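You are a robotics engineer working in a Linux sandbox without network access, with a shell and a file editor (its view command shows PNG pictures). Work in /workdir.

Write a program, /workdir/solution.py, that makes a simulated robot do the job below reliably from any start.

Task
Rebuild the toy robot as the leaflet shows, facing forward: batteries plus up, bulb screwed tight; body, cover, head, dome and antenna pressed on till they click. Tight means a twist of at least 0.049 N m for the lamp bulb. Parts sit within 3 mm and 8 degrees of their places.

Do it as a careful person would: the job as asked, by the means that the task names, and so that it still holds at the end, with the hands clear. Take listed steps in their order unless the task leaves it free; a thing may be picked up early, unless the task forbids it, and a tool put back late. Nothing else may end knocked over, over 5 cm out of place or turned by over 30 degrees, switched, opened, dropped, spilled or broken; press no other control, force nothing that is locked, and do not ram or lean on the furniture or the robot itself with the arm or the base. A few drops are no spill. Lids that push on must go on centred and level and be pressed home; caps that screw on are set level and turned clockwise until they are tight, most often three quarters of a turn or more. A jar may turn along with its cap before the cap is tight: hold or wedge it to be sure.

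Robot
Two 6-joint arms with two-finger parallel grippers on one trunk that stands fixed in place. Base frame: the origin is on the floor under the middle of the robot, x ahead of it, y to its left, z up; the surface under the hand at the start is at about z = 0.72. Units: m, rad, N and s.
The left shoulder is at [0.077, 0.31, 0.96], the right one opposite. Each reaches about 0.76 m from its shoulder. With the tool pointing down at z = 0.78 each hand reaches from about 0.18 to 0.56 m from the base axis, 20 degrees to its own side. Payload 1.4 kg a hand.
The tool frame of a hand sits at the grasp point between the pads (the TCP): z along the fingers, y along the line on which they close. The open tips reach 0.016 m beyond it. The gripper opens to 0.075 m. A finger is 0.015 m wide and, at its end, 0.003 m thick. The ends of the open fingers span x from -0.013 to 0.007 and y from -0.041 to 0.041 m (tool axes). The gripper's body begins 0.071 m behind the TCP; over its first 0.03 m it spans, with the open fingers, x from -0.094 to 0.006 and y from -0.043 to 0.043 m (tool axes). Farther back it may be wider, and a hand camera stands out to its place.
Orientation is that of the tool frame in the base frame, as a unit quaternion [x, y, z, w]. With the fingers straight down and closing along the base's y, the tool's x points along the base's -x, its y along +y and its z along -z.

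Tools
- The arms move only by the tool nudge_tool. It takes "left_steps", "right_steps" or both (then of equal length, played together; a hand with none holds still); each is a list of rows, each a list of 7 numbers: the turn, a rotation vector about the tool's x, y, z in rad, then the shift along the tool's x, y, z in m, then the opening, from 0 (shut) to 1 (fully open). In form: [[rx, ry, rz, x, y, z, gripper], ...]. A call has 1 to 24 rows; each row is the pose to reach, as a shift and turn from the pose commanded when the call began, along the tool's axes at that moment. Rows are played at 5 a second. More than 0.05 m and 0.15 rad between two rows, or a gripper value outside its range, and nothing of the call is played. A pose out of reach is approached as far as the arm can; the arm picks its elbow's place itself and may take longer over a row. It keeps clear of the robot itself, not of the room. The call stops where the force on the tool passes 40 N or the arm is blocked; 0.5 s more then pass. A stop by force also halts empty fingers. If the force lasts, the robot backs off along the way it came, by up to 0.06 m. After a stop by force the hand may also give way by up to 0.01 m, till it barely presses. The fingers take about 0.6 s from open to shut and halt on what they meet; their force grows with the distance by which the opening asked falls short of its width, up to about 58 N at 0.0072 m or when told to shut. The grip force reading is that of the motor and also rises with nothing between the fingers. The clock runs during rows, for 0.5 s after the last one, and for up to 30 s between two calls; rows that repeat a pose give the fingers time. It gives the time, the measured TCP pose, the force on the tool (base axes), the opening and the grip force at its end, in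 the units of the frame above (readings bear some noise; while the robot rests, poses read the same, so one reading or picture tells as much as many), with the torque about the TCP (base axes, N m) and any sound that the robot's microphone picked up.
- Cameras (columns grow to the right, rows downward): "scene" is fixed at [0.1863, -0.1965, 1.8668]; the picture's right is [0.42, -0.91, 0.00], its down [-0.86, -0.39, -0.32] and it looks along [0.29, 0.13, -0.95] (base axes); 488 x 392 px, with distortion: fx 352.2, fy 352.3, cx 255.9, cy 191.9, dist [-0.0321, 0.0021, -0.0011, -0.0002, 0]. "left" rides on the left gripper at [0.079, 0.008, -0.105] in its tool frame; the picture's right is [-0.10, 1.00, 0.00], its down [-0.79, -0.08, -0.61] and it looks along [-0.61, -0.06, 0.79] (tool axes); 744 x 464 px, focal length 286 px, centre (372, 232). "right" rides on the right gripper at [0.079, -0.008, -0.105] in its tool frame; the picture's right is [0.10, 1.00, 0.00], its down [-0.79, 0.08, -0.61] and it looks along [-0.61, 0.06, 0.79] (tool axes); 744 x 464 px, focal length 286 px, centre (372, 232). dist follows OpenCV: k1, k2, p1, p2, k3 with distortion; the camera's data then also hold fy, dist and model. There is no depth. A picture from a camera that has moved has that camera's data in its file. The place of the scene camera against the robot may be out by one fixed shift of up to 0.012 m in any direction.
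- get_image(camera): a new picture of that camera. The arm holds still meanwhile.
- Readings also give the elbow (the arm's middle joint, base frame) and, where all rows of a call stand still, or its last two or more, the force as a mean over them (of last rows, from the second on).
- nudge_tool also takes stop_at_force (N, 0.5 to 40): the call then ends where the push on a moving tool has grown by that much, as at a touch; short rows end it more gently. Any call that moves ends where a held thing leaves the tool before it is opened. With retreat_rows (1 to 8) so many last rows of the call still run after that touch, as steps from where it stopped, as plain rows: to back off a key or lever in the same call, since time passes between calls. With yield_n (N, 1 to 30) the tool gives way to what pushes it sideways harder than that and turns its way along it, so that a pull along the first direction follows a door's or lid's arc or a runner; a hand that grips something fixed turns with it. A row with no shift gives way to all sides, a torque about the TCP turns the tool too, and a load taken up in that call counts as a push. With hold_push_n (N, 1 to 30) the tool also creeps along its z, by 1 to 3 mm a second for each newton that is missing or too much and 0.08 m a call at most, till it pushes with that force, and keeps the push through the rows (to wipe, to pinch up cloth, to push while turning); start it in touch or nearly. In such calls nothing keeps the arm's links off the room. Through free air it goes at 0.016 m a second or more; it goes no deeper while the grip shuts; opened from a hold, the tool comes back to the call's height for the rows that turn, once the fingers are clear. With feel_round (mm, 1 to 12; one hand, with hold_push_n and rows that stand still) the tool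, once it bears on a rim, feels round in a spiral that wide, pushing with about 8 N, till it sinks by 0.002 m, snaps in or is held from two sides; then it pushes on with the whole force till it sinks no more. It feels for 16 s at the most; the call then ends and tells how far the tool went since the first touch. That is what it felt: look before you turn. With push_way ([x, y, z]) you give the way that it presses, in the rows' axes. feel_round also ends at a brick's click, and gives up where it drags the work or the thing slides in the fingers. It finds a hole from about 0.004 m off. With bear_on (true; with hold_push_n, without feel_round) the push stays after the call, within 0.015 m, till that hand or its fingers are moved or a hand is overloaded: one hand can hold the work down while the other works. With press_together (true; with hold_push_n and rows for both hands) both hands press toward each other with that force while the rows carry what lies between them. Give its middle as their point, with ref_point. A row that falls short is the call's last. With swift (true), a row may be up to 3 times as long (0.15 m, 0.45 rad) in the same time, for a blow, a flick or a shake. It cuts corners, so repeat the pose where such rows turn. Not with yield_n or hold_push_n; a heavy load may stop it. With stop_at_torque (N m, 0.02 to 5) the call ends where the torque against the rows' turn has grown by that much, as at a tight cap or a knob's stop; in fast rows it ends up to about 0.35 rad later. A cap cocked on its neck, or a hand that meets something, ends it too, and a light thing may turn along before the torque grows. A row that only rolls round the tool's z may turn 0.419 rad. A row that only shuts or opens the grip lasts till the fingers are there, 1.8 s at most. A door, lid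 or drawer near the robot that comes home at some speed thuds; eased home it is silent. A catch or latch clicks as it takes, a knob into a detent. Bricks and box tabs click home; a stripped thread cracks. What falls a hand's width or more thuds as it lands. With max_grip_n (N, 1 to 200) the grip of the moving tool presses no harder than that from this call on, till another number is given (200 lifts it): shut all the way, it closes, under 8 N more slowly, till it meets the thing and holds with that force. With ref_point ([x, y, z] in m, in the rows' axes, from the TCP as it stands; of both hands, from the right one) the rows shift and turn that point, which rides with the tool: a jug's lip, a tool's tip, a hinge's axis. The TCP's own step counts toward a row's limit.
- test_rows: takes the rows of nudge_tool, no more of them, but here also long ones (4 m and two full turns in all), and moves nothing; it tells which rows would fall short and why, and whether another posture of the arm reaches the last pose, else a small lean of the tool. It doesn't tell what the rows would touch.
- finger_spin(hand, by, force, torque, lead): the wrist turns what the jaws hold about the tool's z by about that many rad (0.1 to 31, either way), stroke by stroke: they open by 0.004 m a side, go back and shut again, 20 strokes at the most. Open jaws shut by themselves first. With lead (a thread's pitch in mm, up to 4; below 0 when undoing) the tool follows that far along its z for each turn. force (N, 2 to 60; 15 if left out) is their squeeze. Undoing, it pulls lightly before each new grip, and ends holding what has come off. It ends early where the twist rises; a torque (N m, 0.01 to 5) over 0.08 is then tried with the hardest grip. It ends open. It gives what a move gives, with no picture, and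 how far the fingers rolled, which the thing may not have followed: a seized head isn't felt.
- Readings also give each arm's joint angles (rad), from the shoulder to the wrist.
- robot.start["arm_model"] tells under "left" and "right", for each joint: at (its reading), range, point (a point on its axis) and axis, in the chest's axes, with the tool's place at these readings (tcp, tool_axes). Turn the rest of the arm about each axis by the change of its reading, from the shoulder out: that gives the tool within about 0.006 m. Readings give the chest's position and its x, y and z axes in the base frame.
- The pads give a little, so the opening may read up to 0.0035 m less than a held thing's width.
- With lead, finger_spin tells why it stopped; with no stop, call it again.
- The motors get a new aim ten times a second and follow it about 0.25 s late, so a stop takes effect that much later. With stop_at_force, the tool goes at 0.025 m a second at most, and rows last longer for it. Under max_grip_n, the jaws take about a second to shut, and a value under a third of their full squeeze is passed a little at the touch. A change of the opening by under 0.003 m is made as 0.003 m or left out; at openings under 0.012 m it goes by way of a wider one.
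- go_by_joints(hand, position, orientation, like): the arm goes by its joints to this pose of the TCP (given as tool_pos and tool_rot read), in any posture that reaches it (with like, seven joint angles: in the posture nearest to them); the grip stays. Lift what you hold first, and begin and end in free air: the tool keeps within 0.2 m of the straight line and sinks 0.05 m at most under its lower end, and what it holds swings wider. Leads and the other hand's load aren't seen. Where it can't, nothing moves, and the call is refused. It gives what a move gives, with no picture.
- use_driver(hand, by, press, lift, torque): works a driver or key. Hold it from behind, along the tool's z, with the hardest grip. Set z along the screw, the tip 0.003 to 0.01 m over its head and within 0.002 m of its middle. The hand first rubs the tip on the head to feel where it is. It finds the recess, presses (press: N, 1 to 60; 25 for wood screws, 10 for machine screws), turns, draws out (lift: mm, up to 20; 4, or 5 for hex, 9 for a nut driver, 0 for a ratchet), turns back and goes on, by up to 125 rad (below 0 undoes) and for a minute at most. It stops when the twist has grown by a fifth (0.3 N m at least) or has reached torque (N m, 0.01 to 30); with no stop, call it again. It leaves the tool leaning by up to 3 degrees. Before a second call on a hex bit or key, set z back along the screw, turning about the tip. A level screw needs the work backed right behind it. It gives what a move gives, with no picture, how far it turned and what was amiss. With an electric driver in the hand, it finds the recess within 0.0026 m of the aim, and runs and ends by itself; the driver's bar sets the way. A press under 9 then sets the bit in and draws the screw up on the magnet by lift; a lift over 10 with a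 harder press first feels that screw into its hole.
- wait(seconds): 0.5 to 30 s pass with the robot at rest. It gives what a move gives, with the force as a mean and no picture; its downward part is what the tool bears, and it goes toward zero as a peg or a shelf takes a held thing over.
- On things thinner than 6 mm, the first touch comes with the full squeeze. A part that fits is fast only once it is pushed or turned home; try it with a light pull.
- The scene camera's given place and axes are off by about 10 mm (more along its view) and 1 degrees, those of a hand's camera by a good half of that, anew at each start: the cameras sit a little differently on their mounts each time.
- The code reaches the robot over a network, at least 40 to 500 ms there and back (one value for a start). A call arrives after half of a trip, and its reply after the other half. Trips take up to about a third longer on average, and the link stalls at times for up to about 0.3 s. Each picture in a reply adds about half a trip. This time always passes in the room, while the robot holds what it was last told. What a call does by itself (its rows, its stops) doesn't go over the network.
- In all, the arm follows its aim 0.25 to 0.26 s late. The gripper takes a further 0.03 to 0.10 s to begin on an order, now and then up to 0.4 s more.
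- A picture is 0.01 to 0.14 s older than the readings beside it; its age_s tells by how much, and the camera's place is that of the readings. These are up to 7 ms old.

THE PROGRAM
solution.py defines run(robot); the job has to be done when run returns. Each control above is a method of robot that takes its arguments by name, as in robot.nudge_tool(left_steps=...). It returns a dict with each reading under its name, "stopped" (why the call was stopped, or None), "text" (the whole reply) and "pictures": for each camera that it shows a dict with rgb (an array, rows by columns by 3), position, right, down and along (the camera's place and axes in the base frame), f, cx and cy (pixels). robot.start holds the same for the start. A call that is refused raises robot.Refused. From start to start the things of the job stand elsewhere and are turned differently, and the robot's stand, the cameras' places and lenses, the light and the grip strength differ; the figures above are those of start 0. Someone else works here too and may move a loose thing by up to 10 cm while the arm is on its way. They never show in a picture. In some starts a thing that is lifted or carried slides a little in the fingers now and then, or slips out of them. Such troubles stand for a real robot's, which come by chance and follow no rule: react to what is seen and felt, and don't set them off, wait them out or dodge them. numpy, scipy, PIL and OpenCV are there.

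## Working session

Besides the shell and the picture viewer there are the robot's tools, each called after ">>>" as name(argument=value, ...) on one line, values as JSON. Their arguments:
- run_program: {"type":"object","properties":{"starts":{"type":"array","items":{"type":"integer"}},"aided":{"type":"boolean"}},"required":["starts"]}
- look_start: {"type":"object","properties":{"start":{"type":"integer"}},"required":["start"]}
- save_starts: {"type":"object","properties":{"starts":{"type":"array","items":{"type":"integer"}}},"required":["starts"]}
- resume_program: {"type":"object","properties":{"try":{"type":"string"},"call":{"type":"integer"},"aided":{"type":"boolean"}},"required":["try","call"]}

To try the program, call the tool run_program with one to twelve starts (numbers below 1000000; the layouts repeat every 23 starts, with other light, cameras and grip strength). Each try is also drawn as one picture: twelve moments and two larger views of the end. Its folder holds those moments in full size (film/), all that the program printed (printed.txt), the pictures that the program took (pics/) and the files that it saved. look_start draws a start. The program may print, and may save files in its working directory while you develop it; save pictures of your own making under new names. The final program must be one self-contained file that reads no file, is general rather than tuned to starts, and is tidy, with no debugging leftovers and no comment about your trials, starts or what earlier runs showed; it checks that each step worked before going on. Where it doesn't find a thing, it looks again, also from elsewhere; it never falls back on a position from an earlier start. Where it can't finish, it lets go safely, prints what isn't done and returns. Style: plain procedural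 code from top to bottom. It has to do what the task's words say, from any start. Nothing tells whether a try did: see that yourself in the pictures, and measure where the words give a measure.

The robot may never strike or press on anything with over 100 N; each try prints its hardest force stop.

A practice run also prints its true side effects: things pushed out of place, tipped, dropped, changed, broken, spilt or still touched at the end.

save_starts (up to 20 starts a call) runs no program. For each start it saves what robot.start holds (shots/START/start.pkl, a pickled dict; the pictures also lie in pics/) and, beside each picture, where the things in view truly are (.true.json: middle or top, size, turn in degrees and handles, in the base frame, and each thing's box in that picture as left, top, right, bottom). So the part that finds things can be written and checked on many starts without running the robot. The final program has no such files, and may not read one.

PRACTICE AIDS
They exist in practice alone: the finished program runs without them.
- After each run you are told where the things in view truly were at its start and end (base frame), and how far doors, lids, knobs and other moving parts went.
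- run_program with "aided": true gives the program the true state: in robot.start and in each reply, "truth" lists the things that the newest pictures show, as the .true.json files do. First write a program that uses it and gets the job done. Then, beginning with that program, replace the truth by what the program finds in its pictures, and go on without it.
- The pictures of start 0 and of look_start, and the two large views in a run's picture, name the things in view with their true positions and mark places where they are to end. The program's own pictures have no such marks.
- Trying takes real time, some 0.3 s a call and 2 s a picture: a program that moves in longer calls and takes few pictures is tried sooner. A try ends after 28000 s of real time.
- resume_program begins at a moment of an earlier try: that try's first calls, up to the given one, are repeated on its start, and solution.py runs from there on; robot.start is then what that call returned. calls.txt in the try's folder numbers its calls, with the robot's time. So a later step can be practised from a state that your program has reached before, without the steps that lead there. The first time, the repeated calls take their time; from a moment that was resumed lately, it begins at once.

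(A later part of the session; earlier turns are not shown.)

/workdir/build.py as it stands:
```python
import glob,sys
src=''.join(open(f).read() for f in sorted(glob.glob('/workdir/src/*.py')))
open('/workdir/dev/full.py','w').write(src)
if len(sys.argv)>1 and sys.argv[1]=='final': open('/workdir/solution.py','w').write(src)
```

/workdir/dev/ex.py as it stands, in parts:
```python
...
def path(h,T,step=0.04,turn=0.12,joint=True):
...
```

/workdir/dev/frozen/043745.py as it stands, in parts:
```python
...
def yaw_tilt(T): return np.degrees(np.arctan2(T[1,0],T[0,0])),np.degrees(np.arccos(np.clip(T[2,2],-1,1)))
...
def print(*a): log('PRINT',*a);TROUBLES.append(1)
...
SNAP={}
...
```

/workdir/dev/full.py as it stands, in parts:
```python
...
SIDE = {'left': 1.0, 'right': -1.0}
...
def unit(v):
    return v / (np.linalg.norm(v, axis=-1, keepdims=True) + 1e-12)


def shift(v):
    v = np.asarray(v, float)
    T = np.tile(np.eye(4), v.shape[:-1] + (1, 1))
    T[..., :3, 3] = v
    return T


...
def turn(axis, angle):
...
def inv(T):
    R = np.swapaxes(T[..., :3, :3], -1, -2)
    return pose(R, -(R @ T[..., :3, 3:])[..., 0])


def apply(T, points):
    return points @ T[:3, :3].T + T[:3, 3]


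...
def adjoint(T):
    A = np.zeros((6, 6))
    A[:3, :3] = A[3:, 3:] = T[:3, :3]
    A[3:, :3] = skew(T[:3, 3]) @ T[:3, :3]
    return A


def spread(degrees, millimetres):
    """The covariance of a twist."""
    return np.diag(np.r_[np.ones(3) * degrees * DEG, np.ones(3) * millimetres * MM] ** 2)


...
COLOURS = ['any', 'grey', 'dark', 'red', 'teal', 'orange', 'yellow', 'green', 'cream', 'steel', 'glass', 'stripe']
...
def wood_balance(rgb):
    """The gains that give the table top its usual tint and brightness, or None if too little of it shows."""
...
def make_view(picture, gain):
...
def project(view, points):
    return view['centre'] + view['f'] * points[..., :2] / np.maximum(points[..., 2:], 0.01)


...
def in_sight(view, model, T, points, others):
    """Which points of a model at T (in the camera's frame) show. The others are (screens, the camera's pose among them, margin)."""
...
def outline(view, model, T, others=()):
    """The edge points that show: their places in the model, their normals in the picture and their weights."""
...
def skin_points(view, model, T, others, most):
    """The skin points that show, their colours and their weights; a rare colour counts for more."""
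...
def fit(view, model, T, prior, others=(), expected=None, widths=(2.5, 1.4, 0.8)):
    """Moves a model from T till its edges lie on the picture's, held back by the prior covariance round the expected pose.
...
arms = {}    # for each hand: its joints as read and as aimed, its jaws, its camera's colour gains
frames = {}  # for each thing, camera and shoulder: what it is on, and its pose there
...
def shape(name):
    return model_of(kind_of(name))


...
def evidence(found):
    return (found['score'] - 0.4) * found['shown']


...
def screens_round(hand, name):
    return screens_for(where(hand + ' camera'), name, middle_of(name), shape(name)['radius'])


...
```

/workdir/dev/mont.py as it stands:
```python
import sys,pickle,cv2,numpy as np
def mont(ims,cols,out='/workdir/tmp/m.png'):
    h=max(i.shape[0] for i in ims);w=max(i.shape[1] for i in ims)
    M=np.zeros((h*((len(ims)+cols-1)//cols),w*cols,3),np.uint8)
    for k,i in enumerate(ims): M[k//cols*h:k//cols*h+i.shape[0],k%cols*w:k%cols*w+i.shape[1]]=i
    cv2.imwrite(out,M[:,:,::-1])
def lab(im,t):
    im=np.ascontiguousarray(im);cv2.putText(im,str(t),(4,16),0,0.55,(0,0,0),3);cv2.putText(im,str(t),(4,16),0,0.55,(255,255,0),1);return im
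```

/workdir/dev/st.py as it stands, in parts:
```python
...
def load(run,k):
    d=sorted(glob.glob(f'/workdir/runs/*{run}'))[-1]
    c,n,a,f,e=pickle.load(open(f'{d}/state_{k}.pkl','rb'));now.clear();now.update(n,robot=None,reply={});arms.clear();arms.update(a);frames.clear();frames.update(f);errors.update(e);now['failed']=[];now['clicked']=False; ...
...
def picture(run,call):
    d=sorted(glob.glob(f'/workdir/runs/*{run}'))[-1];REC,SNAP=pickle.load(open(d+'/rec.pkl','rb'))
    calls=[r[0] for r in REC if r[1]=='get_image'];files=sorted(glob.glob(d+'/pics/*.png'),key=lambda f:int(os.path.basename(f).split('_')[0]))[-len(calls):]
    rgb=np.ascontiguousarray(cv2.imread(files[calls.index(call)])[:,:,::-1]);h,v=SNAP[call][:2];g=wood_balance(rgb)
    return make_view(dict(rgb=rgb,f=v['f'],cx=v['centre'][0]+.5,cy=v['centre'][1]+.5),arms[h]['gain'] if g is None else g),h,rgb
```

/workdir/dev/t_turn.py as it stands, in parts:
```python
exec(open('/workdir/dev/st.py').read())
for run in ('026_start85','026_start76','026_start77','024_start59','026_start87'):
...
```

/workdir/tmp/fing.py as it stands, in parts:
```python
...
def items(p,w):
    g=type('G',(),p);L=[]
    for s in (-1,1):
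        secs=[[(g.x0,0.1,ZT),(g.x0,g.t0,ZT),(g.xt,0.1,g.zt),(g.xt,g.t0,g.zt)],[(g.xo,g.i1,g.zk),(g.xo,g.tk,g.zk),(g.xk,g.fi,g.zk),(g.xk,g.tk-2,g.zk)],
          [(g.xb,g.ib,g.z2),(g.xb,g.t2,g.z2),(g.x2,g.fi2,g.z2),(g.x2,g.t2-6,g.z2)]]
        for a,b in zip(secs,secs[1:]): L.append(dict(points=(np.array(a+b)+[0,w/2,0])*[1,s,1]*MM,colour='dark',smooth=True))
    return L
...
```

```bash
cd /workdir; cat src/c_vision.py; ls runs/032_start248 | head; ls runs/032_start248/pics | wc -l
```

```text
# ---------------------------------------------------------------- Fitting a shape to a picture

WOOD_TINT = np.array([0.19, -0.42])
MARGIN = 40


def chroma(rgb):
    level = np.log(rgb + np.float32(6))
    return level[..., 0] - level[..., 1], level[..., 2] - level[..., 1]


def ramp(x, nought, one):
    return np.clip((x - nought) / (one - nought), 0, 1)


def wood_balance(rgb):
    """The gains that give the table top its usual tint and brightness, or None if too little of it shows."""
    pixels = cv2.blur(rgb, (5, 5))[::5, ::5].reshape(-1, 3).astype(np.float32)
    u, v = chroma(pixels)
    wood = pixels[(u > 0.04) & (u < 0.42) & (v < -0.2) & (v > -0.8) & (pixels[:, 1] > 50)]
    if len(wood) < 0.08 * len(pixels):
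        return None
    wood = wood[wood[:, 1] > np.percentile(wood[:, 1], 40)]
    red, blue = np.exp(WOOD_TINT - np.median(chroma(wood), 1))
    return np.array([red, 1, blue]) * 145 / np.median(wood[:, 1])


def colour_maps(image):
    """For each colour's name, how well each pixel agrees with it (0 to 255)."""
    u, v = chroma(image)
    light = np.maximum(np.maximum(image[..., 0], image[..., 1]), image[..., 2])
    cool = v - 0.55 * np.minimum(u, 0)
    around = cv2.morphologyEx(light, cv2.MORPH_CLOSE, np.ones((11, 11), np.uint8))
    plain = ramp(np.abs(u), 0.65, 0.35)
    maps = dict(
        any=plain, steel=0.85 * plain * ramp(v, -0.9, -0.6),
        grey=plain * ramp(u, 0.2, 0.12) * ramp(cool, -0.34, -0.22) * ramp(light, 15, 40),
        dark=ramp(light, 85, 55) * ramp(np.abs(u), 0.9, 0.5),
        stripe=plain * ramp(light / (around + 1), 0.8, 0.6) * ramp(around, 40, 60) * ramp(cool, -0.45, -0.25),
        red=ramp(u, 0.35, 0.6) * ramp(v, -0.85, -0.5),
        teal=ramp(u, -0.35, -0.7) * ramp(v, -0.6, -0.35),
        orange=ramp(u, 0.2, 0.35) * ramp(v, -0.7, -1.0),
        yellow=ramp(u, 0.6, 0.4) * ramp(u, -0.65, -0.35) * ramp(v, -0.3, -0.6),
        green=ramp(u, 0, -0.22) * ramp(v, -0.28, -0.45),
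        cream=ramp(u, 0.175, 0.13) * ramp(u, -0.3, -0.1) * ramp(v, -0.18, -0.3),
        glass=plain * ramp(u, 0.13, 0.05) * ramp(cool, -0.38, -0.26))
    return np.stack([(255 * maps[name]).astype(np.uint8) for name in COLOURS])


def make_view(picture, gain):
    soft = cv2.GaussianBlur(picture['rgb'].astype(np.float32) * np.float32(gain), (0, 0), 0.6)
    level = np.sqrt(cv2.GaussianBlur(soft, (0, 0), 2.0) / 110 + 0.12)
    gx, gy = (cv2.Scharr(soft, -1, *order, scale=1 / 32) / level for order in ((1, 0), (0, 1)))
    grain = max(1.6, 2.2 * float(np.percentile(np.linalg.norm(gx[::3, ::3], axis=2), 35)))
    return dict(gx=gx, gy=gy, grain=grain, colours=colour_maps(soft), f=picture['f'],
                centre=np.array([picture['cx'], picture['cy']]) - 0.5, size=np.array(soft.shape[1::-1]))


def project(view, points):
    return view['centre'] + view['f'] * points[..., :2] / np.maximum(points[..., 2:], 0.01)


def hidden(screens, eye, points, grow):
    """Which points lie behind the screens as seen from the eye, all in the screens' frame."""
    out = np.zeros(len(points), bool)
    far = np.linalg.norm(points - eye, axis=1)
    rays, to = (points - eye) / far[:, None], screens['middles'] - eye
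    along = to @ rays.T
    close = ((to * to).sum(1)[:, None] - along ** 2 < (screens['radii'][:, None] + grow) ** 2) & (along - screens['radii'][:, None] < far)
    for k in np.flatnonzero(close.any(1)):
        near, planes = np.flatnonzero(close[k] & ~out), screens['planes'][k]
        slope = rays[near] @ planes[:, :3].T + 1e-12
        t = -(planes[:, :3] @ eye + planes[:, 3] + 0.12 * MM - grow) / slope
        out[near] = np.where(slope < 0, t, 0).max(1) < np.minimum(np.where(slope >= 0, t, 9).min(1), far[near] - 0.3 * MM)
    return out


def in_sight(view, model, T, points, others):
    """Which points of a model at T (in the camera's frame) show. The others are (screens, the camera's pose among them, margin)."""
    points = apply(T, points)
    pixels = project(view, points)
    seen = (points[:, 2] > 0.02) & (pixels > 3).all(1) & (pixels < view['size'] - 4).all(1)
    for screens, camera, grow in [(model['screens'], inv(T), 0.0), *others]:
        seen[seen] = ~hidden(screens, camera[:3, 3], apply(camera, points[seen]), grow)
    return seen


def outline(view, model, T, others=()):
    """The edge points that show: their places in the model, their normals in the picture and their weights."""
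    edges = model['edges']
    rays = unit(inv(T)[:3, 3] - edges[:, :3])
    a, b = (rays * edges[:, 6:9]).sum(1), (rays * edges[:, 9:12]).sum(1)
    crease = (np.maximum(a, b) > 0.12) & ((a + b > 0.3) | (a * b < 0))
    keep = np.flatnonzero(np.where(edges[:, 12] > 0, crease, a * b < 0))
    keep = keep[in_sight(view, model, T, edges[keep, :3], others)]
    edges, rays = edges[keep], rays[keep]
    across, outward = np.cross(edges[:, 3:6], rays), edges[:, 6:9] + edges[:, 9:12]
    normals = np.where(edges[:, 12:13] > 0, across, outward - rays * (outward * rays).sum(1)[:, None]) @ T[:3, :3].T
    nearness = np.minimum(1, 0.16 / apply(T, edges[:, :3])[:, 2])
    return edges[:, :3], unit(normals[:, :2]), edges[:, 13] * np.linalg.norm(across, axis=1) * nearness


def skin_points(view, model, T, others, most):
    """The skin points that show, their colours and their weights; a rare colour counts for more."""
    skin = model['skin']
    facing = (unit(inv(T)[:3, 3] - skin[:, :3]) * skin[:, 3:6]).sum(1)
    keep = np.flatnonzero((facing > 0.2) & (skin[:, 6] > 0))[:most]
    keep = keep[in_sight(view, model, T, skin[keep, :3], others)]
    colour = skin[keep, 6].astype(int)
    return skin[keep, :3], colour, facing[keep] / np.sqrt(np.bincount(colour, minlength=1)[colour] + 4)


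def colour_share(view, model, T, others=()):
    points, colour, weight = skin_points(view, model, T, others, 500)
    u, v = np.round(project(view, apply(T, points))).astype(int).T
    return view['colours'][colour, v, u] @ weight / 255 / (weight.sum() + 0.05)


def edge_strength(view, across, along):
    power = np.einsum('...i,...i', across, across) - 2 * np.einsum('...i,...i', along, along)
    slope = np.maximum(np.sqrt(np.maximum(power, 0)) - 0.7 * view['grain'], 0)
    return slope / (slope + 2 * view['grain'])


def scan(view, pixels, normals, reach):
    """The four strongest edges of the picture along each normal: their offsets in pixels and their strengths."""
    steps = np.arange(-reach, reach + 0.1, 0.5)
    line = pixels[:, None] + steps[:, None] * normals[:, None]
    lines = [(line + aside * normals[:, None, ::-1] * [1, -1]).astype(np.float32) for aside in (-1.2, 0, 1.2)]
    gx, gy = (sum(cv2.remap(view[name], at, None, cv2.INTER_CUBIC) for at in lines) / 3 for name in ('gx', 'gy'))
    nx, ny = normals.T.astype(np.float32)[:, :, None, None]
    across, along = gx * nx + gy * ny, gx * ny - gy * nx
    slope = np.linalg.norm(across, axis=2)
    before, here, after = slope[:, :-2], slope[:, 1:-1], slope[:, 2:]
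    strength = edge_strength(view, across, along)[:, 1:-1] * ((here > before) & (here >= after))
    strength *= np.minimum(1, 2.5 * here / (cv2.dilate(slope, np.ones((1, 11), np.uint8))[:, 1:-1] + 1e-6)) ** 2
    offset = steps[1:-1] + 0.25 * (before - after) / np.minimum(before - 2 * here + after, -1e-6)
    best = np.argsort(-strength, 1)[:, :4]
    strength = np.take_along_axis(strength, best, 1)
    return np.where(strength > 0, np.take_along_axis(offset, best, 1), 99), strength


def fit(view, model, T, prior, others=(), expected=None, widths=(2.5, 1.4, 0.8)):
    """Moves a model from T till its edges lie on the picture's, held back by the prior covariance round the expected pose.

    Gives the pose, what the picture alone tells about it (information and pull), how much of the model shows,
    and the shares of its edges and colours that agree.
    """
    expected, firm = T if expected is None else expected, np.linalg.inv(prior)
    for width in widths:
        points, normals, weight = outline(view, model, T, others)
        if len(points) < 5:
            return dict(pose=T, shown=0.0, edges=0.0, colours=0.0, score=0.0)
        placed = apply(T, points)
        push = view['f'] / placed[:, 2:] * np.c_[normals, -(normals * placed[:, :2]).sum(1) / placed[:, 2]] @ T[:3, :3]
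        J = np.c_[np.cross(points, push), push]
        offset, strength = scan(view, project(view, placed), normals, 2.5 * width + 1.5)
        back, step = firm @ untwist(inv(T) @ expected), np.zeros(6)
        for sigma in np.array([1, 1, 0.85, 0.7, 0.7]) * width:
            likely = strength * np.exp(-0.5 * ((offset - (J @ step)[:, None]) / sigma) ** 2)
            total = likely.sum(1) + 1e-9
            trust = weight * total / (total + 0.15) * 0.5 / sigma ** 2
            information, pull = J.T @ (J * trust[:, None]), J.T @ (trust * (likely * offset).sum(1) / total)
            step = np.linalg.solve(firm + information, back + pull)
        T = T @ twist(step)
    hit = (np.minimum(1, 2.2 * strength) * np.exp(-0.5 * ((offset - (J @ step)[:, None]) / 0.8) ** 2)).max(1)
    edges, colours = hit @ weight / (weight.sum() + 2), colour_share(view, model, T, others)
    return dict(pose=T, information=information, pull=pull - information @ step, shown=weight.sum(), edges=edges, colours=colours,
                score=0.65 * edges + 0.35 * colours)


def coarse_maps(view):
    """Half-size maps of the edges in eight directions and of the colours, widened so that near misses still count."""
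    if 'coarse' not in view:
        maps = []
        for c, s in np.float32([(np.cos(a), np.sin(a)) for a in np.arange(8) * np.pi / 8]):
            strength = edge_strength(view, view['gx'] * c + view['gy'] * s, view['gx'] * s - view['gy'] * c)
            strength = cv2.GaussianBlur(cv2.dilate(strength, np.ones((3, 3), np.uint8)), (0, 0), 1.0)
            maps.append((strength - 0.5 * cv2.blur(strength, (15, 15)))[::2, ::2])
        maps += [cv2.GaussianBlur(m, (0, 0), 0.8)[::2, ::2] / np.float32(255) for m in view['colours']]
        view['coarse'] = np.pad(np.stack(maps), ((0, 0), (MARGIN, MARGIN), (MARGIN, MARGIN)))
    return view['coarse']


def slide(view, model, T, reach, others=(), peaks=1):
    """Slides a model over the picture by up to so many pixels; gives the best pairs of score and pose."""
    points, normals, weight = outline(view, model, T, others)
    if len(points) < 8:
        return []
    skin, colour, share = skin_points(view, model, T, others, 160)
    few = slice(None, None, len(points) // 220 + 1)
    layers = np.r_[np.round(np.arctan2(normals[few, 1], normals[few, 0]) * 8 / np.pi).astype(int) % 8, 8 + colour]
    weights = np.float32(np.r_[1.3 * weight[few] / (weight[few].sum() + 3), 0.5 * share / (share.sum() + 0.1)])
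    half = min(MARGIN - 1, int(reach / 2))
    u, v = np.round(project(view, apply(T, np.vstack([points[few], skin]))) / 2).astype(int).T + MARGIN - half
    windows = np.lib.stride_tricks.sliding_window_view(coarse_maps(view), (2 * half + 1,) * 2, (1, 2))
    score = np.tensordot(weights, windows[layers, v, u], 1)
    tops = np.argwhere(score >= cv2.dilate(score, np.ones((5, 5), np.uint8)))
    scale = 2 * apply(T, model['middle'])[2] / view['f']
    return [(score[i, j], shift([(j - half) * scale, (i - half) * scale, 0]) @ T) for i, j in tops[np.argsort(-score[tuple(tops.T)])[:peaks]]]
calls.txt
film
film.png
log.txt
pics
printed.txt
rec.pkl
solution.py
state_0.pkl
state_1.pkl
502
```

```bash
cd /workdir; W=170 bash dev/lg.sh 032_start248 10 10 | head -90; cat dev/lg.sh; cat dev/st.py
```

```text
[537] ======== STEP 10 ('head', 'cover', (0, 0, 20), 0)
[537] turn_toy 85
[545] bring 1 [0.0 -0.3 -0.0 -0.1 0.6 -8.4] > [-0.0 -0.0 0.3 0.4 -0.4 -1.2]
[556] inspect: base True doubt 1.1 rivals 0 est [320, -40, 767] y-80 t0 true [314, -44, 767] y-81 t0
[556] turn_toy: est [320, -40, 767] y-80 t0 true [314, -44, 767] y-81 t0
[556] locate 
[559] inspect: head True doubt 1.5 rivals 0 est [587, -472, 742] y145 t0 true [574, -479, 741] y-36 t0
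[559] locate: head
[559] plan: head cost 0.3 right w44 lean 22>22 last True to [ 0.32 -0.04  0.89] pad [ 2.  0. 23.]
[564] bring 1 [0.2 0.1 0.4 3.4 0.5 -7.6] > [0.1 0.0 0.1 -0.2 1.0 -0.3]
[566] take_hold: width 43.5/44.0 force 39.5 off [-0.0 0.1 0.0 -0.4 -0.0 0.5]
[568] check_hold head 0.82 moved [-0.0 0.1 -0.1 -0.8 -0.0 0.0] w43.5 est [589, -472, 772] y145 t0 true [576, -478, 771] y-36 t0
[568] plan: head cost 0.2 right w44 lean 23>23 last True to [ 0.32 -0.04  0.89] pad [ 3. -0. 23.]
[572] check_hold head 0.77 moved [-0.2 -0.2 0.1 0.1 0.1 -0.2] w43.5 est [321, -39, 934] y-79 t1 true [315, -44, 934] y100 t1
[576] off [-0.2 0.2 0.0 0.5 1.2 22.9] s0.87 doubt 0.39
[578] bring 2 [-0.1 -0.3 -0.0 -1.1 0.5 -8.8] > [-0.0 0.1 0.1 0.4 -0.4 -0.9]
[580] off [0.1 -0.0 -0.4 -0.2 -0.1 14.6] s0.88 doubt 0.34
[584] bring 4 [0.0 0.1 0.4 0.3 0.0 -2.4] > [0.1 -0.1 -0.0 0.4 -0.3 -0.6]
[585] dip: 8.8 z 898.9 F[-2.7, -1.1, 0.0]
[587] off [-0.5 -0.4 0.1 -0.1 0.3 9.1] s0.87 doubt 0.33
[588] press: 3.0 at [319.7 -40.5 898.1] lean 21.7 F[-0.5, -0.8, 3.7]
[591] off [-0.5 -0.4 0.0 -0.1 0.3 8.4] s0.88 doubt 0.32
[591] lead_in: True
[591] lower_in 
[592] press: 6 at [319.5 -40.7 896.3] lean 21.5 F[0.9, 0.8, 6.4]
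[593] press: 11 at [320.  -41.8 893.3] lean 21.1 F[0.8, -0.2, 10.5]
[594] TEXT nudge_tool heard: snap
[594] press: 15 at [320.  -42.2 889. ] lean 20.7 F[0.3, 0.8, 15.4]
[595] lower_in: True
[598] let_go: est [320, -40, 912] y-79 t2 true [314, -44, 920] y100 t1
[598] finish 
[600] off [-0.7 -0.7 0.2 0.2 0.2 0.6] s0.79 doubt 0.40
[600] finish: True
[600] ======== STEP 11 ('bulb', 'head', (0, 0, 32), 0)
# usage: lg.sh RUN FROMSTEP TOSTEP [extra grep -v patterns]
d=$(ls -d /workdir/runs/*$1 | tail -1)
sed -n "/STEP $2 /,/STEP $(($3+1)) /p" $d/log.txt | grep -v -e ' look:' -e 'glide:' -e 'aim_camera' -e 'every row is in' -e 'lead_in $' -e ' inspect [a-z]' -e 'take_hold [a-z]' -e 'put_in[ :]' -e 'let_go [a-z]' -e 'put_down[ :]' ${4:+-e "$4"} ${5:+-e "$5"} | sed -e 's/ [0-9]*s\] */] /' -e 's/look_at_toy: //' | cut -c1-${W:-150}
exec(compile(open('/workdir/dev/full.py').read(),'/workdir/dev/full.py','exec'));exec(open('/workdir/dev/tools.py').read())
import glob
def lean(T): return np.degrees(np.arccos(np.clip(-T[...,2,2],-1,1)))
def load(run,k):
    d=sorted(glob.glob(f'/workdir/runs/*{run}'))[-1]
    c,n,a,f,e=pickle.load(open(f'{d}/state_{k}.pkl','rb'));now.clear();now.update(n,robot=None,reply={});arms.clear();arms.update(a);frames.clear();frames.update(f);errors.update(e);now['failed']=[];now['clicked']=False;[a.setdefault('trail',[]) for a in arms.values()]
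def gaps(balls,skip=()):
    out={n:round(float(np.min(gap_to(shape(n),where(n),balls)))*1e3,1) for n in known() if n not in skip}
    if 'shop' in now: out['shop']=round(float(np.min(gap_to(shape('shop'),now['shop'],balls)))*1e3,1)
    out['table']=round(float((balls[...,2]-balls[...,3]).min()-TABLE)*1e3,1)
    return {k:v for k,v in out.items() if v<29}
def load_at(run,k,call,held=None):
    """state at the start of step k, with arms and things as they were at the last picture before call"""
    load(run,k);d=sorted(glob.glob(f'/workdir/runs/*{run}'))[-1];REC,SNAP=pickle.load(open(d+'/rec.pkl','rb'))
    r=[r for r in REC if r[0]==call+1][0];c=max(k for k in SNAP if k<=call);W=SNAP[c][2]
    for h in SIDE: arms[h].update(aim=r[4][h][0],q=r[4][h][1],width=SNAP[c][3][h],opening=SNAP[c][3][h])
    for n in FOAMS+PARTS:
        if n in W:
            if n not in frames: enter(n,'room',W[n],spread(1,1))
            if held and n==held[0]: frames[n].update(on=held[1],pose=inv(W[held[1]])@W[n],width=arms[held[1]]['width'])
            else: frames[n]['pose']=inv(where(frames[n]['on']))@W[n]
def why(h,q):
    b=np.concatenate([placed(tool_at(h,q),hand_balls(h)),arm_balls(h,q)],-2);x,z=b[:,0]-b[:,3],b[:,2]-b[:,3]
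    return np.round(tool_at(h,q)[:3,3],3),gaps(b,riding(h)),'all %.1f'%(gap_to_room(b,riding(h))*1e3),'arm %.1f'%(gap_to_arm(OTHER[h],arms[OTHER[h]]['q'],b)*1e3)
def picture(run,call):
    d=sorted(glob.glob(f'/workdir/runs/*{run}'))[-1];REC,SNAP=pickle.load(open(d+'/rec.pkl','rb'))
    calls=[r[0] for r in REC if r[1]=='get_image'];files=sorted(glob.glob(d+'/pics/*.png'),key=lambda f:int(os.path.basename(f).split('_')[0]))[-len(calls):]
    rgb=np.ascontiguousarray(cv2.imread(files[calls.index(call)])[:,:,::-1]);h,v=SNAP[call][:2];g=wood_balance(rgb)
    return make_view(dict(rgb=rgb,f=v['f'],cx=v['centre'][0]+.5,cy=v['centre'][1]+.5),arms[h]['gain'] if g is None else g),h,rgb
```

```bash
cd /workdir; export OMP_NUM_THREADS=1 OPENBLAS_NUM_THREADS=1; grep -n "head" runs/032_start248/log.txt | head -30 | cut -c1-200; cat dev/see.py; cat dev/tools.py; python dev/see.py 032_start248 23:head 37:head 559:head 568:head 575:head 576:head
```

```text
21:[23 32s]  adopt: head q0.69 rivals 23 est [583, -478, 741] y-36 t0 true [574, -479, 741] y-36 t0
33:[37 55s]  adopt: head q0.75 rivals 1 est [586, -473, 741] y145 t0 true [574, -479, 741] y-36 t0
35:[37 55s]  look: r rack=0.82 base=0.82 cover=0.76 arm 1=0.81 arm 2=0.82 head=0.77 dome=0.78 antenna=0.75
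37:[40 59s]  look: r rack=0.90 tray=0.86 base=0.79 leg 1=0.80 leg 2=0.60 body=0.76 battery 1=0.73 battery 2=0.75 panel=0.82 cover=0.81 arm 1=0.80 arm 2=0.79 head=0.73
41:[46 67s]  look: r rack=0.86 arm 1=0.81 arm 2=0.85 head=0.76
43:[49 71s]  look: r rack=0.89 tray=0.74 base=0.82 body=0.85 cover=0.81 arm 2=0.80 head=0.73 bulb=0.74 dome=0.75 antenna=0.69
45:[52 75s]  look: r rack=0.88 tray=0.85 base=0.76 leg 1=0.69 leg 2=0.61 battery 1=0.72 battery 2=0.68 panel=0.72 cover=0.82 arm 2=0.77 head=0.74 bulb=0.73 dome=0.71 antenna=0.72
76:[77 126s]  look: r rack=0.72 tray=0.88 base=0.79 leg 1=0.70 body=0.71 battery 1=0.78 panel=0.77 cover=0.63 arm 1=0.56 arm 2=0.58 head=0.50 dome=0.69 antenna=0.64
140:[124 223s]   look: l rack=0.63 tray=0.86 base=0.90 leg 2=0.77 body=0.71 battery 2=0.78 panel=0.84 cover=0.61 arm 1=0.47 head=0.45 dome=0.70
222:[199 384s]  look: r base=0.75 leg 1=0.77 leg 2=0.72 body=0.90 head=0.84 bulb=0.77 antenna=0.74
228:[202 391s]   look: r rack=0.86 body=0.88 head=0.81 bulb=0.62 antenna=0.66
448:[390 765s]   look: r rack=0.89 cover=0.84 arm 1=0.86 arm 2=0.76 head=0.73
557:[488 956s]  look: l rack=0.90 tray=0.88 base=0.80 cover=0.82 arm 1=0.90 arm 2=0.81 head=0.63 dome=0.75
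575:[501 982s]  look: r arm 2=0.86 rack=0.86 head=0.85
616:[537 1048s] ======== STEP 10 ('head', 'cover', (0, 0, 20), 0)
633:[556 1091s]  inspect head
636:[559 1097s]   look: r head=0.84
637:[559 1097s]  inspect: head True doubt 1.5 rivals 0 est [587, -472, 742] y145 t0 true [574, -479, 741] y-36 t0
638:[559 1097s] locate: head
639:[559 1097s] plan: head cost 0.3 right w44 lean 22>22 last True to [ 0.32 -0.04  0.89] pad [ 2.  0. 23.]
640:[559 1097s] take_hold head
642:[563 1102s]  look: r head=0.84 antenna=0.72
648:[568 1113s] look: r head=0.82
649:[568 1113s] check_hold head 0.82 moved [-0.0 0.1 -0.1 -0.8 -0.0 0.0] w43.5 est [589, -472, 772] y145 t0 true [576, -478, 771] y-36 t0
650:[568 1113s] plan: head cost 0.2 right w44 lean 23>23 last True to [ 0.32 -0.04  0.89] pad [ 3. -0. 23.]
651:[568 1113s] put_in head
653:[572 1122s]  look: r head=0.77
654:[572 1122s]  check_hold head 0.77 moved [-0.2 -0.2 0.1 0.1 0.1 -0.2] w43.5 est [321, -39, 934] y-79 t1 true [315, -44, 934] y100 t1
657:[576 1129s]  look: l leg 1=0.60 body=0.82 cover=0.69 arm 1=0.66 head=0.87 | r cover=0.75 head=0.77
662:[580 1135s]   look: l leg 1=0.51 body=0.83 cover=0.67 arm 1=0.62 head=0.88 | r cover=0.72 head=0.79
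"""usage: see.py RUN call[:name[:half]] ...   pictures with the model drawn in (env RAW=1: none; COLS)"""
exec(open('/workdir/dev/full.py').read());exec(open('/workdir/dev/tools.py').read())
import glob
d=glob.glob(f'/workdir/runs/*{sys.argv[1]}')[-1];REC,SNAP=pickle.load(open(d+'/rec.pkl','rb'))
calls=[r[0] for r in REC if r[1]=='get_image'];files=sorted(glob.glob(d+'/pics/*.png'),key=lambda f:int(os.path.basename(f).split('_')[0]))[-len(calls):]
ims=[]
for a in sys.argv[2:]:
    a=a.split(':');c=int(a[0]);c=max(k for k in SNAP if k<=c);rgb=cv2.imread(files[calls.index(c)])[:,:,::-1]
    h,view,W,widths,r=SNAP[c];frames.clear()
    for n,T in W.items():
        if n not in SIDE: frames[n]=dict(on='room',pose=T,misses=0,trust=1)
    for x in SIDE: arms[x]=dict(width=widths[x])
    where=lambda n:W[n]
    half=int(a[2]) if len(a)>2 else 70;zoom=1 if len(a)<2 else 240/half
    im=np.ascontiguousarray(cv2.resize(rgb,None,fx=zoom,fy=zoom,interpolation=cv2.INTER_CUBIC)[::-1,::-1]) if os.environ.get('RAW') else overlay(rgb,view,h,None,zoom)
    if len(a)>1:
        n,*z=a[1].replace('_',' ').split('@');p=apply(W[n],np.array([0,0,float(z[0])*MM]) if z else shape(n)['middle'])
        u=(view['size']-1-project(view,apply(inv(W[h+' camera']),p)[None])[0])*zoom
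        im=cv2.warpAffine(im,np.array([[1,0,240-u[0]],[0,1,240-u[1]]]),(480,480))
    ims.append(lab(im,f'{c} {h}'))
mont(ims,int(os.environ.get('COLS',2 if ims[0].shape[1]>500 else 3)))
"""dev helpers; exec'd after full.py"""
import pickle,time,sys,os
sys.path.insert(0,'/workdir/dev')
from mont import mont,lab
np.set_printoptions(precision=2,suppress=True,linewidth=190)
TN={'track base':'base','robot leg':'leg','robot body':'body','robot head':'head','battery':'battery','lamp bulb':'bulb','lamp dome':'dome','antenna':'antenna','dial panel':'panel','shoulder cover':'cover','robot arm':'arm'}
def truth_list(truth):
    out=[]
    for t in truth or []:
        k=TN.get(t['name']) or (('rack' if t['centre'][2]>0.745 else 'tray') if t['name']=='foam block' else None)
        if k: out.append((k,np.array(t['centre']),t['yaw'],t.get('tilt',0)))
    return out
def yaw_tilt(T): return np.degrees(np.arctan2(T[1,0],T[0,0])),np.degrees(np.arccos(np.clip(T[2,2],-1,1)))
def overlay(rgb,view,hand,names=None,zoom=1):
    im=cv2.resize(rgb,None,fx=zoom,fy=zoom,interpolation=cv2.INTER_CUBIC); eye=where(hand+' camera')
    for n in names or known():
        if n not in frames: continue
        T=inv(eye)@where(n); m=shape(n)
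        if apply(T,m['middle'])[2]<0.03: continue
        for p in project(view,apply(T,outline(view,m,T,screens_for(eye,n,middle_of(n),m['radius']))[0])):
            cv2.circle(im,tuple(np.round(((p+.5)*zoom-.5)*8).astype(int).tolist()),4,(255,0,255) if frames[n]['misses'] else (0,255,255),-1,cv2.LINE_AA,3)
    return np.ascontiguousarray(im[::-1,::-1])
def compare(truth):
    pairs=[];bad=[]
    for n in FOAMS+PARTS:
        c=[t for t in truth if t[0]==kind_of(n)]
        if n not in frames: bad.append(n+':MISSING'); continue
        if c: pairs.append((n,min(c,key=lambda t:np.linalg.norm(t[1]-middle_of(n)))))
    if not pairs: return bad,0
    d=np.array([middle_of(n)-t[1] for n,t in pairs]); P=np.array([t[1] for n,t in pairs])
    good=np.linalg.norm(d-np.median(d,0),axis=1)<0.012
    A=np.zeros((len(d),2,3));A[:,0,0]=A[:,1,1]=1;A[:,0,2]=-P[:,1];A[:,1,2]=P[:,0]-0.5
    x=np.linalg.lstsq(A[good].reshape(-1,3),d[good,:2].ravel(),rcond=None)[0]; d[:,:2]-=A@x
    for (n,t),e in zip(pairs,d):
        y,tl=yaw_tilt(where(n));k=kind_of(n)
        dy=(y-t[2]+180)%360-180
        if k=='leg': dy=(dy+90)%180-90
        if k in ROUND or t[3]>45: dy=0
        dt=tl-t[3]
        if k=='leg' and tl>135: dt-=180
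        if np.linalg.norm(e)>0.003 or abs(dy)>4 or abs(dt)>5 or frames[n]['misses']: bad.append(f"{n}:{np.round(e*1e3).astype(int).tolist()} y{dy:.0f} t{dt:.0f} m{frames[n]['misses']}")
    return bad,np.median(np.linalg.norm(d,axis=1))*1e3
```

View /workdir/tmp/m.png

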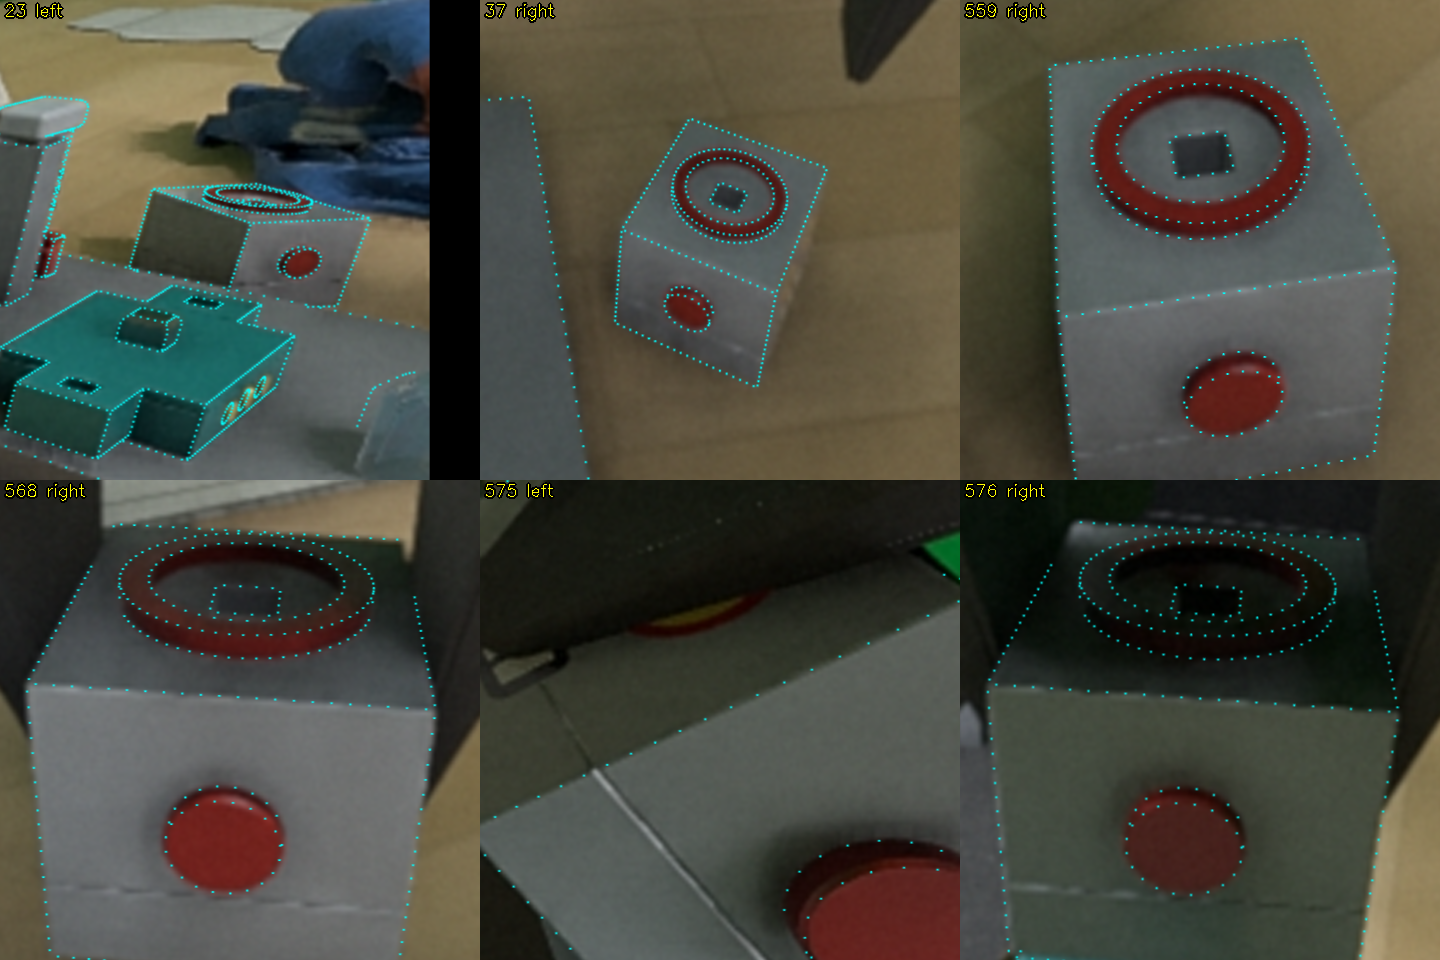

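```bash
cd /workdir; export OMP_NUM_THREADS=1 OPENBLAS_NUM_THREADS=1; python build.py >/dev/null; cat > dev/t_rival.py <<'EOF'
"""usage: t_rival.py RUN name : per picture evidence for the pose used and for its 180 degree rival"""
exec(open('/workdir/dev/st.py').read())
run,name=sys.argv[1],sys.argv[2].replace('_',' ');last=int(sys.argv[3])
d=sorted(glob.glob(f'/workdir/runs/*{run}'))[-1];REC,SNAP=pickle.load(open(d+'/rec.pkl','rb'))
load(run,0)
W0=None
for c in sorted(SNAP):
    if c>last: break
    h,v,W,widths,r=SNAP[c]
    if name not in W: continue
    view,h,rgb=picture(run,c)
    frames.clear()
    for n,T in W.items():
        if n not in SIDE: frames[n]=dict(on='room',pose=T,misses=0,trust=1)
    for x in SIDE: arms[x]['width']=widths[x]
    where=lambda n:W[n] if n in W else np.eye(4)
    T=inv(W[h+' camera'])@W[name];m=shape(name)
    if apply(T,m['middle'])[2]<0.04: continue
    others=screens_round(h,name)
    if outline(view,m,T,others)[2].sum()<9: continue
    prior=adjoint(shift(m['middle']))@spread(4,4)@adjoint(shift(-m['middle']))
    f0=fit(view,m,T,prior,others)
    if not f0['shown']: continue
    f=[fit(view,m,f0['pose']@S,prior,others) for S in (np.eye(4),turn(2,np.pi))]
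    ray=unit(inv(T)[:3,3]-m['middle'])
    ys=[]
    for g in f:
        p,col,w=skin_points(view,m,g['pose'],others,None);y=col==COLOURS.index('yellow')
        u,vv=np.round(project(view,apply(g['pose'],p[y]))).astype(int).T
        ys.append((int(y.sum()),round(float(view['colours'][COLOURS.index('yellow'),vv,u].mean()/255),2) if y.sum() else None))
    print(c,h[0],'yaw %.0f d%.2f front-facing %.2f'%(yaw_tilt(W[name])[0],apply(T,m['middle'])[2],-ray[1]),' | '.join('sh%.0f e%.2f c%.2f ev%.1f'%(g['shown'],g['edges'],g['colours'],evidence(g)) for g in f),'diff %.1f'%(evidence(f[0])-evidence(f[1])),ys)
EOF
python dev/t_rival.py 032_start248 head 566
```

```text
23 l yaw -36 d0.44 front-facing -0.65 sh92 e0.78 c0.60 ev29.0 | sh112 e0.68 c0.52 ev24.9 diff 4.1 [(0, None), (22, 0.03)]
37 r yaw 145 d0.29 front-facing -0.15 sh153 e0.75 c0.80 ev56.6 | sh153 e0.75 c0.78 ev55.4 diff 1.2 [(0, None), (0, None)]
40 r yaw 145 d0.20 front-facing 0.24 sh82 e0.59 c0.99 ev26.8 | sh46 e0.87 c0.97 ev23.1 diff 3.7 [(0, None), (0, None)]
46 r yaw 145 d0.19 front-facing -0.10 sh154 e0.76 c0.76 ev55.5 | sh154 e0.76 c0.73 ev53.6 diff 1.8 [(0, None), (0, None)]
49 r yaw 145 d0.40 front-facing -0.21 sh122 e0.75 c0.74 ev42.4 | sh122 e0.75 c0.73 ev42.0 diff 0.4 [(0, None), (0, None)]
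52 r yaw 145 d0.32 front-facing 0.03 sh134 e0.75 c0.79 ev48.3 | sh134 e0.75 c0.80 ev48.8 diff -0.5 [(0, None), (0, None)]
77 r yaw 145 d0.65 front-facing 0.33 sh17 e0.47 c0.56 ev1.7 | sh10 e0.63 c0.60 ev2.2 diff -0.4 [(22, 0.0), (0, None)]
89 l yaw 145 d0.66 front-facing 0.77 sh64 e0.55 c0.53 ev9.2 | sh55 e0.63 c0.63 ev12.6 diff -3.4 [(22, 0.0), (0, None)]
95 l yaw 145 d0.64 front-facing 0.78 sh28 e0.43 c0.50 ev1.5 | sh14 e0.66 c0.59 ev3.4 diff -1.9 [(22, 0.01), (0, None)]
124 l yaw 145 d0.78 front-facing 0.79 sh34 e0.52 c0.40 ev2.6 | sh25 e0.61 c0.52 ev4.5 diff -1.9 [(22, 0.02), (0, None)]
128 l yaw 145 d0.85 front-facing 0.80 sh25 e0.52 c0.51 ev2.9 | sh18 e0.65 c0.64 ev4.4 diff -1.5 [(17, 0.0), (0, None)]
134 l yaw 145 d0.83 front-facing 0.80 sh25 e0.50 c0.48 ev2.3 | sh16 e0.60 c0.61 ev3.4 diff -1.1 [(19, 0.0), (0, None)]
194 r yaw 145 d0.19 front-facing -0.12 sh58 e0.76 c0.96 ev24.9 | sh58 e0.76 c0.97 ev25.1 diff -0.2 [(0, None), (0, None)]
199 r yaw 145 d0.22 front-facing -0.05 sh165 e0.84 c0.85 ev73.9 | sh165 e0.84 c0.86 ev74.6 diff -0.7 [(0, None), (0, None)]
202 r yaw 145 d0.20 front-facing 0.25 sh106 e0.81 c0.88 ev45.9 | sh106 e0.81 c0.90 ev46.7 diff -0.7 [(0, None), (0, None)]
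263 r yaw 145 d0.49 front-facing -0.32 sh81 e0.74 c0.66 ev25.5 | sh86 e0.71 c0.62 ev24.1 diff 1.4 [(0, None), (9, 0.18)]
355 l yaw 145 d0.57 front-facing 0.72 sh23 e0.71 c0.82 ev7.8 | sh23 e0.71 c0.83 ev7.9 diff -0.1 [(0, None), (0, None)]
390 r yaw 145 d0.20 front-facing 0.25 sh281 e0.70 c0.82 ev95.8 | sh245 e0.78 c0.84 ev98.3 diff -2.5 [(0, None), (0, None)]
410 l yaw 145 d0.47 front-facing 0.33 sh13 e0.23 c0.64 ev-0.4 | sh10 e0.27 c0.52 ev-0.4 diff 0.1 [(0, None), (0, None)]
423 l yaw 145 d0.47 front-facing 0.33 sh25 e0.61 c0.12 ev1.0 | sh25 e0.61 c0.00 ev-0.0 diff 1.0 [(0, None), (0, None)]
433 l yaw 145 d0.48 front-facing 0.33 sh25 e0.65 c0.16 ev1.9 | sh25 e0.65 c0.13 ev1.6 diff 0.3 [(0, None), (0, None)]
453 r yaw 145 d0.67 front-facing 0.21 sh47 e0.61 c0.54 ev8.6 | sh37 e0.70 c0.55 ev9.1 diff -0.6 [(0, None), (0, None)]
456 l yaw 145 d0.57 front-facing 0.48 sh85 e0.67 c0.58 ev20.0 | sh71 e0.79 c0.69 ev24.9 diff -4.9 [(22, 0.0), (0, None)]
457 r yaw 145 d0.67 front-facing 0.21 sh27 e0.70 c0.54 ev6.7 | sh37 e0.63 c0.54 ev7.4 diff -0.7 [(0, None), (0, None)]
459 l yaw 145 d0.57 front-facing 0.48 sh85 e0.66 c0.57 ev19.8 | sh71 e0.77 c0.68 ev24.0 diff -4.2 [(22, 0.0), (0, None)]
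460 r yaw 145 d0.66 front-facing 0.22 sh20 e0.42 c0.45 ev0.6 | sh10 e0.53 c0.65 ev1.8 diff -1.2 [(22, 0.0), (0, None)]
466 l yaw 145 d0.57 front-facing 0.48 sh85 e0.68 c0.58 ev21.0 | sh71 e0.79 c0.65 ev24.3 diff -3.3 [(22, 0.0), (0, None)]
467 r yaw 145 d0.66 front-facing 0.23 sh35 e0.53 c0.61 ev5.5 | sh25 e0.61 c0.61 ev5.2 diff 0.2 [(0, None), (0, None)]
472 l yaw 145 d0.57 front-facing 0.48 sh85 e0.68 c0.56 ev20.6 | sh71 e0.80 c0.65 ev24.3 diff -3.7 [(22, 0.0), (0, None)]
473 r yaw 145 d0.68 front-facing 0.22 sh65 e0.65 c0.55 ev14.1 | sh54 e0.73 c0.58 ev15.1 diff -1.1 [(21, 0.04), (0, None)]
488 l yaw 145 d0.37 front-facing 0.25 sh60 e0.58 c0.82 ev15.7 | sh40 e0.79 c0.83 ev16.3 diff -0.5 [(13, 0.17), (0, None)]
501 r yaw 145 d0.14 front-facing 0.11 sh76 e0.90 c0.77 ev34.8 | sh76 e0.90 c0.75 ev34.2 diff 0.6 [(0, None), (0, None)]
507 r yaw 145 d0.12 front-facing 0.15 sh18 e0.85 c0.97 ev9.0 | sh18 e0.85 c0.98 ev9.1 diff -0.1 [(0, None), (0, None)]
559 r yaw 145 d0.16 front-facing 0.10 sh260 e0.84 c0.84 ev115.2 | sh260 e0.84 c0.83 ev113.5 diff 1.7 [(0, None), (0, None)]
563 r yaw 145 d0.17 front-facing -0.05 sh250 e0.85 c0.82 ev110.7 | sh250 e0.85 c0.82 ev110.3 diff 0.4 [(0, None), (0, None)]
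```

```bash
cd /workdir; export OMP_NUM_THREADS=1 OPENBLAS_NUM_THREADS=1; ls runs | sed 's/_.*//' | uniq -c | tail -14; cat > dev/t_front.py <<'EOF'
"""usage: t_front.py OUT RUN... : yellow share at the front marks, for the pose used and its 180 degree rival"""
exec(open('/workdir/dev/st.py').read())
out=[]
for run in sys.argv[2:]:
  d=sorted(glob.glob(f'/workdir/runs/*{run}'))[-1];REC,SNAP=pickle.load(open(d+'/rec.pkl','rb'))
  calls=[r[0] for r in REC if r[1]=='get_image'];files=sorted(glob.glob(d+'/pics/*.png'),key=lambda f:int(os.path.basename(f).split('_')[0]))[-len(calls):]
  load(run,0);gain={h:arms[h]['gain'] for h in SIDE}
  for c in sorted(SNAP):
    if c>700: break
    h,v,W,widths,r=SNAP[c];view=None
    frames.clear()
    for n,T in W.items():
        if n not in SIDE: frames[n]=dict(on='room',pose=T,misses=0,trust=1)
    for x in SIDE: arms[x]['width']=widths[x]
    where=lambda n:W[n] if n in W else np.eye(4)
    for name in ('base','body','cover','head','panel'):
        if name not in W: continue
        T=inv(W[h+' camera'])@W[name];m=shape(name);dist=apply(T,m['middle'])[2]
        if not 0.04<dist<0.4: continue
        if name!='base' and 'base' in W and np.linalg.norm(W[name][:2,3]-W['base'][:2,3])<0.05 and W[name][2,3]>0.75: continue
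        if name=='base' and c>110: continue
        if view is None:
            rgb=np.ascontiguousarray(cv2.imread(files[calls.index(c)])[:,:,::-1]);g=wood_balance(rgb);gain[h]=gain[h] if g is None else g
            view=make_view(dict(rgb=rgb,f=v['f'],cx=v['centre'][0]+.5,cy=v['centre'][1]+.5),gain[h])
        others=screens_round(h,name)
        f0=fit(view,m,T,adjoint(shift(m['middle']))@spread(2,2)@adjoint(shift(-m['middle'])),others)
        if f0['shown']<20 or f0['score']<0.45: continue
        col=COLOURS.index('yellow' if name!='panel' else 'grey')
        marks=m['skin'][m['skin'][:,6]==col]
        for k,S in enumerate((np.eye(4),turn(2,np.pi))):
            P=f0['pose']@S
            facing=(unit(inv(P)[:3,3]-marks[:,:3])*marks[:,3:6]).sum(1)
            seen=(facing>0.15)&in_sight(view,m,P,marks[:,:3],others)
            if seen.sum()<3: continue
            u,vv=np.round(project(view,apply(P,marks[seen,:3]))).astype(int).T
            out.append((run,c,name,k,dist,facing[seen].mean(),seen.mean(),view['colours'][col,vv,u].mean()/255,f0['score']))
pickle.dump(out,open(sys.argv[1],'wb'))
EOF
(python dev/t_front.py tmp/fa.pkl 032_start{238,251,252,250,246,237} &
python dev/t_front.py tmp/fb.pkl 032_start{235,249,248,231,245,239}; wait); python - <<'EOF'
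import pickle,numpy as np
o=pickle.load(open('/workdir/tmp/fa.pkl','rb'))+pickle.load(open('/workdir/tmp/fb.pkl','rb'))
for name in ('base','body','cover','head','panel'):
  for k in (0,1):
    for lo,hi in ((0.15,0.3),(0.3,0.45),(0.45,1)):
      v=np.array([r[7] for r in o if r[2]==name and r[3]==k and lo<r[5]<=hi and r[6]>0.5 and not (name=='head' and '248' in r[0])])
      if len(v): print(name,'front' if k==0 else 'back ',lo,hi,len(v),np.round(np.percentile(v,[0,5,50,95,100]),2))
EOF
```

```text
      1 018
      9 019
      1 020
      1 021
     12 022
     12 023
     12 024
     12 026
      1 027
      1 028
      1 029
     12 030
     12 031
     12 032
base front 0.15 0.3 21 [0.42 0.86 0.97 1.   1.  ]
base front 0.3 0.45 17 [0.87 0.88 0.96 0.99 1.  ]
base front 0.45 1 47 [0.89 0.95 0.99 1.   1.  ]
base back  0.15 0.3 2 [0.   0.02 0.16 0.3  0.32]
base back  0.3 0.45 12 [0.   0.   0.34 0.44 0.47]
base back  0.45 1 29 [0.   0.   0.01 0.57 0.62]
body back  0.15 0.3 43 [0.   0.   0.   0.82 0.98]
body back  0.3 0.45 68 [0.   0.   0.   0.04 0.48]
body back  0.45 1 93 [0.   0.   0.   0.   0.19]
cover front 0.15 0.3 45 [0.12 0.2  0.46 0.68 0.79]
cover front 0.3 0.45 62 [0.35 0.52 0.76 0.92 0.96]
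cover front 0.45 1 149 [0.   0.59 0.84 0.97 0.99]
head front 0.15 0.3 15 [0.27 0.29 0.57 1.   1.  ]
head front 0.3 0.45 11 [0.81 0.85 0.95 1.   1.  ]
head front 0.45 1 28 [0.78 0.8  0.94 1.   1.  ]
head back  0.15 0.3 7 [0. 0. 0. 0. 0.]
head back  0.3 0.45 6 [0. 0. 0. 0. 0.]
head back  0.45 1 41 [0.   0.   0.   0.   0.36]
panel front 0.15 0.3 71 [0.86 0.93 0.97 1.   1.  ]
panel front 0.3 0.45 51 [0.88 0.89 0.95 0.99 1.  ]
panel front 0.45 1 245 [0.61 0.84 0.92 0.98 1.  ]
panel back  0.15 0.3 19 [0.   0.   0.   0.18 0.24]
panel back  0.3 0.45 6 [0.   0.   0.   0.09 0.1 ]
panel back  0.45 1 4 [0. 0. 0. 0. 0.]
```

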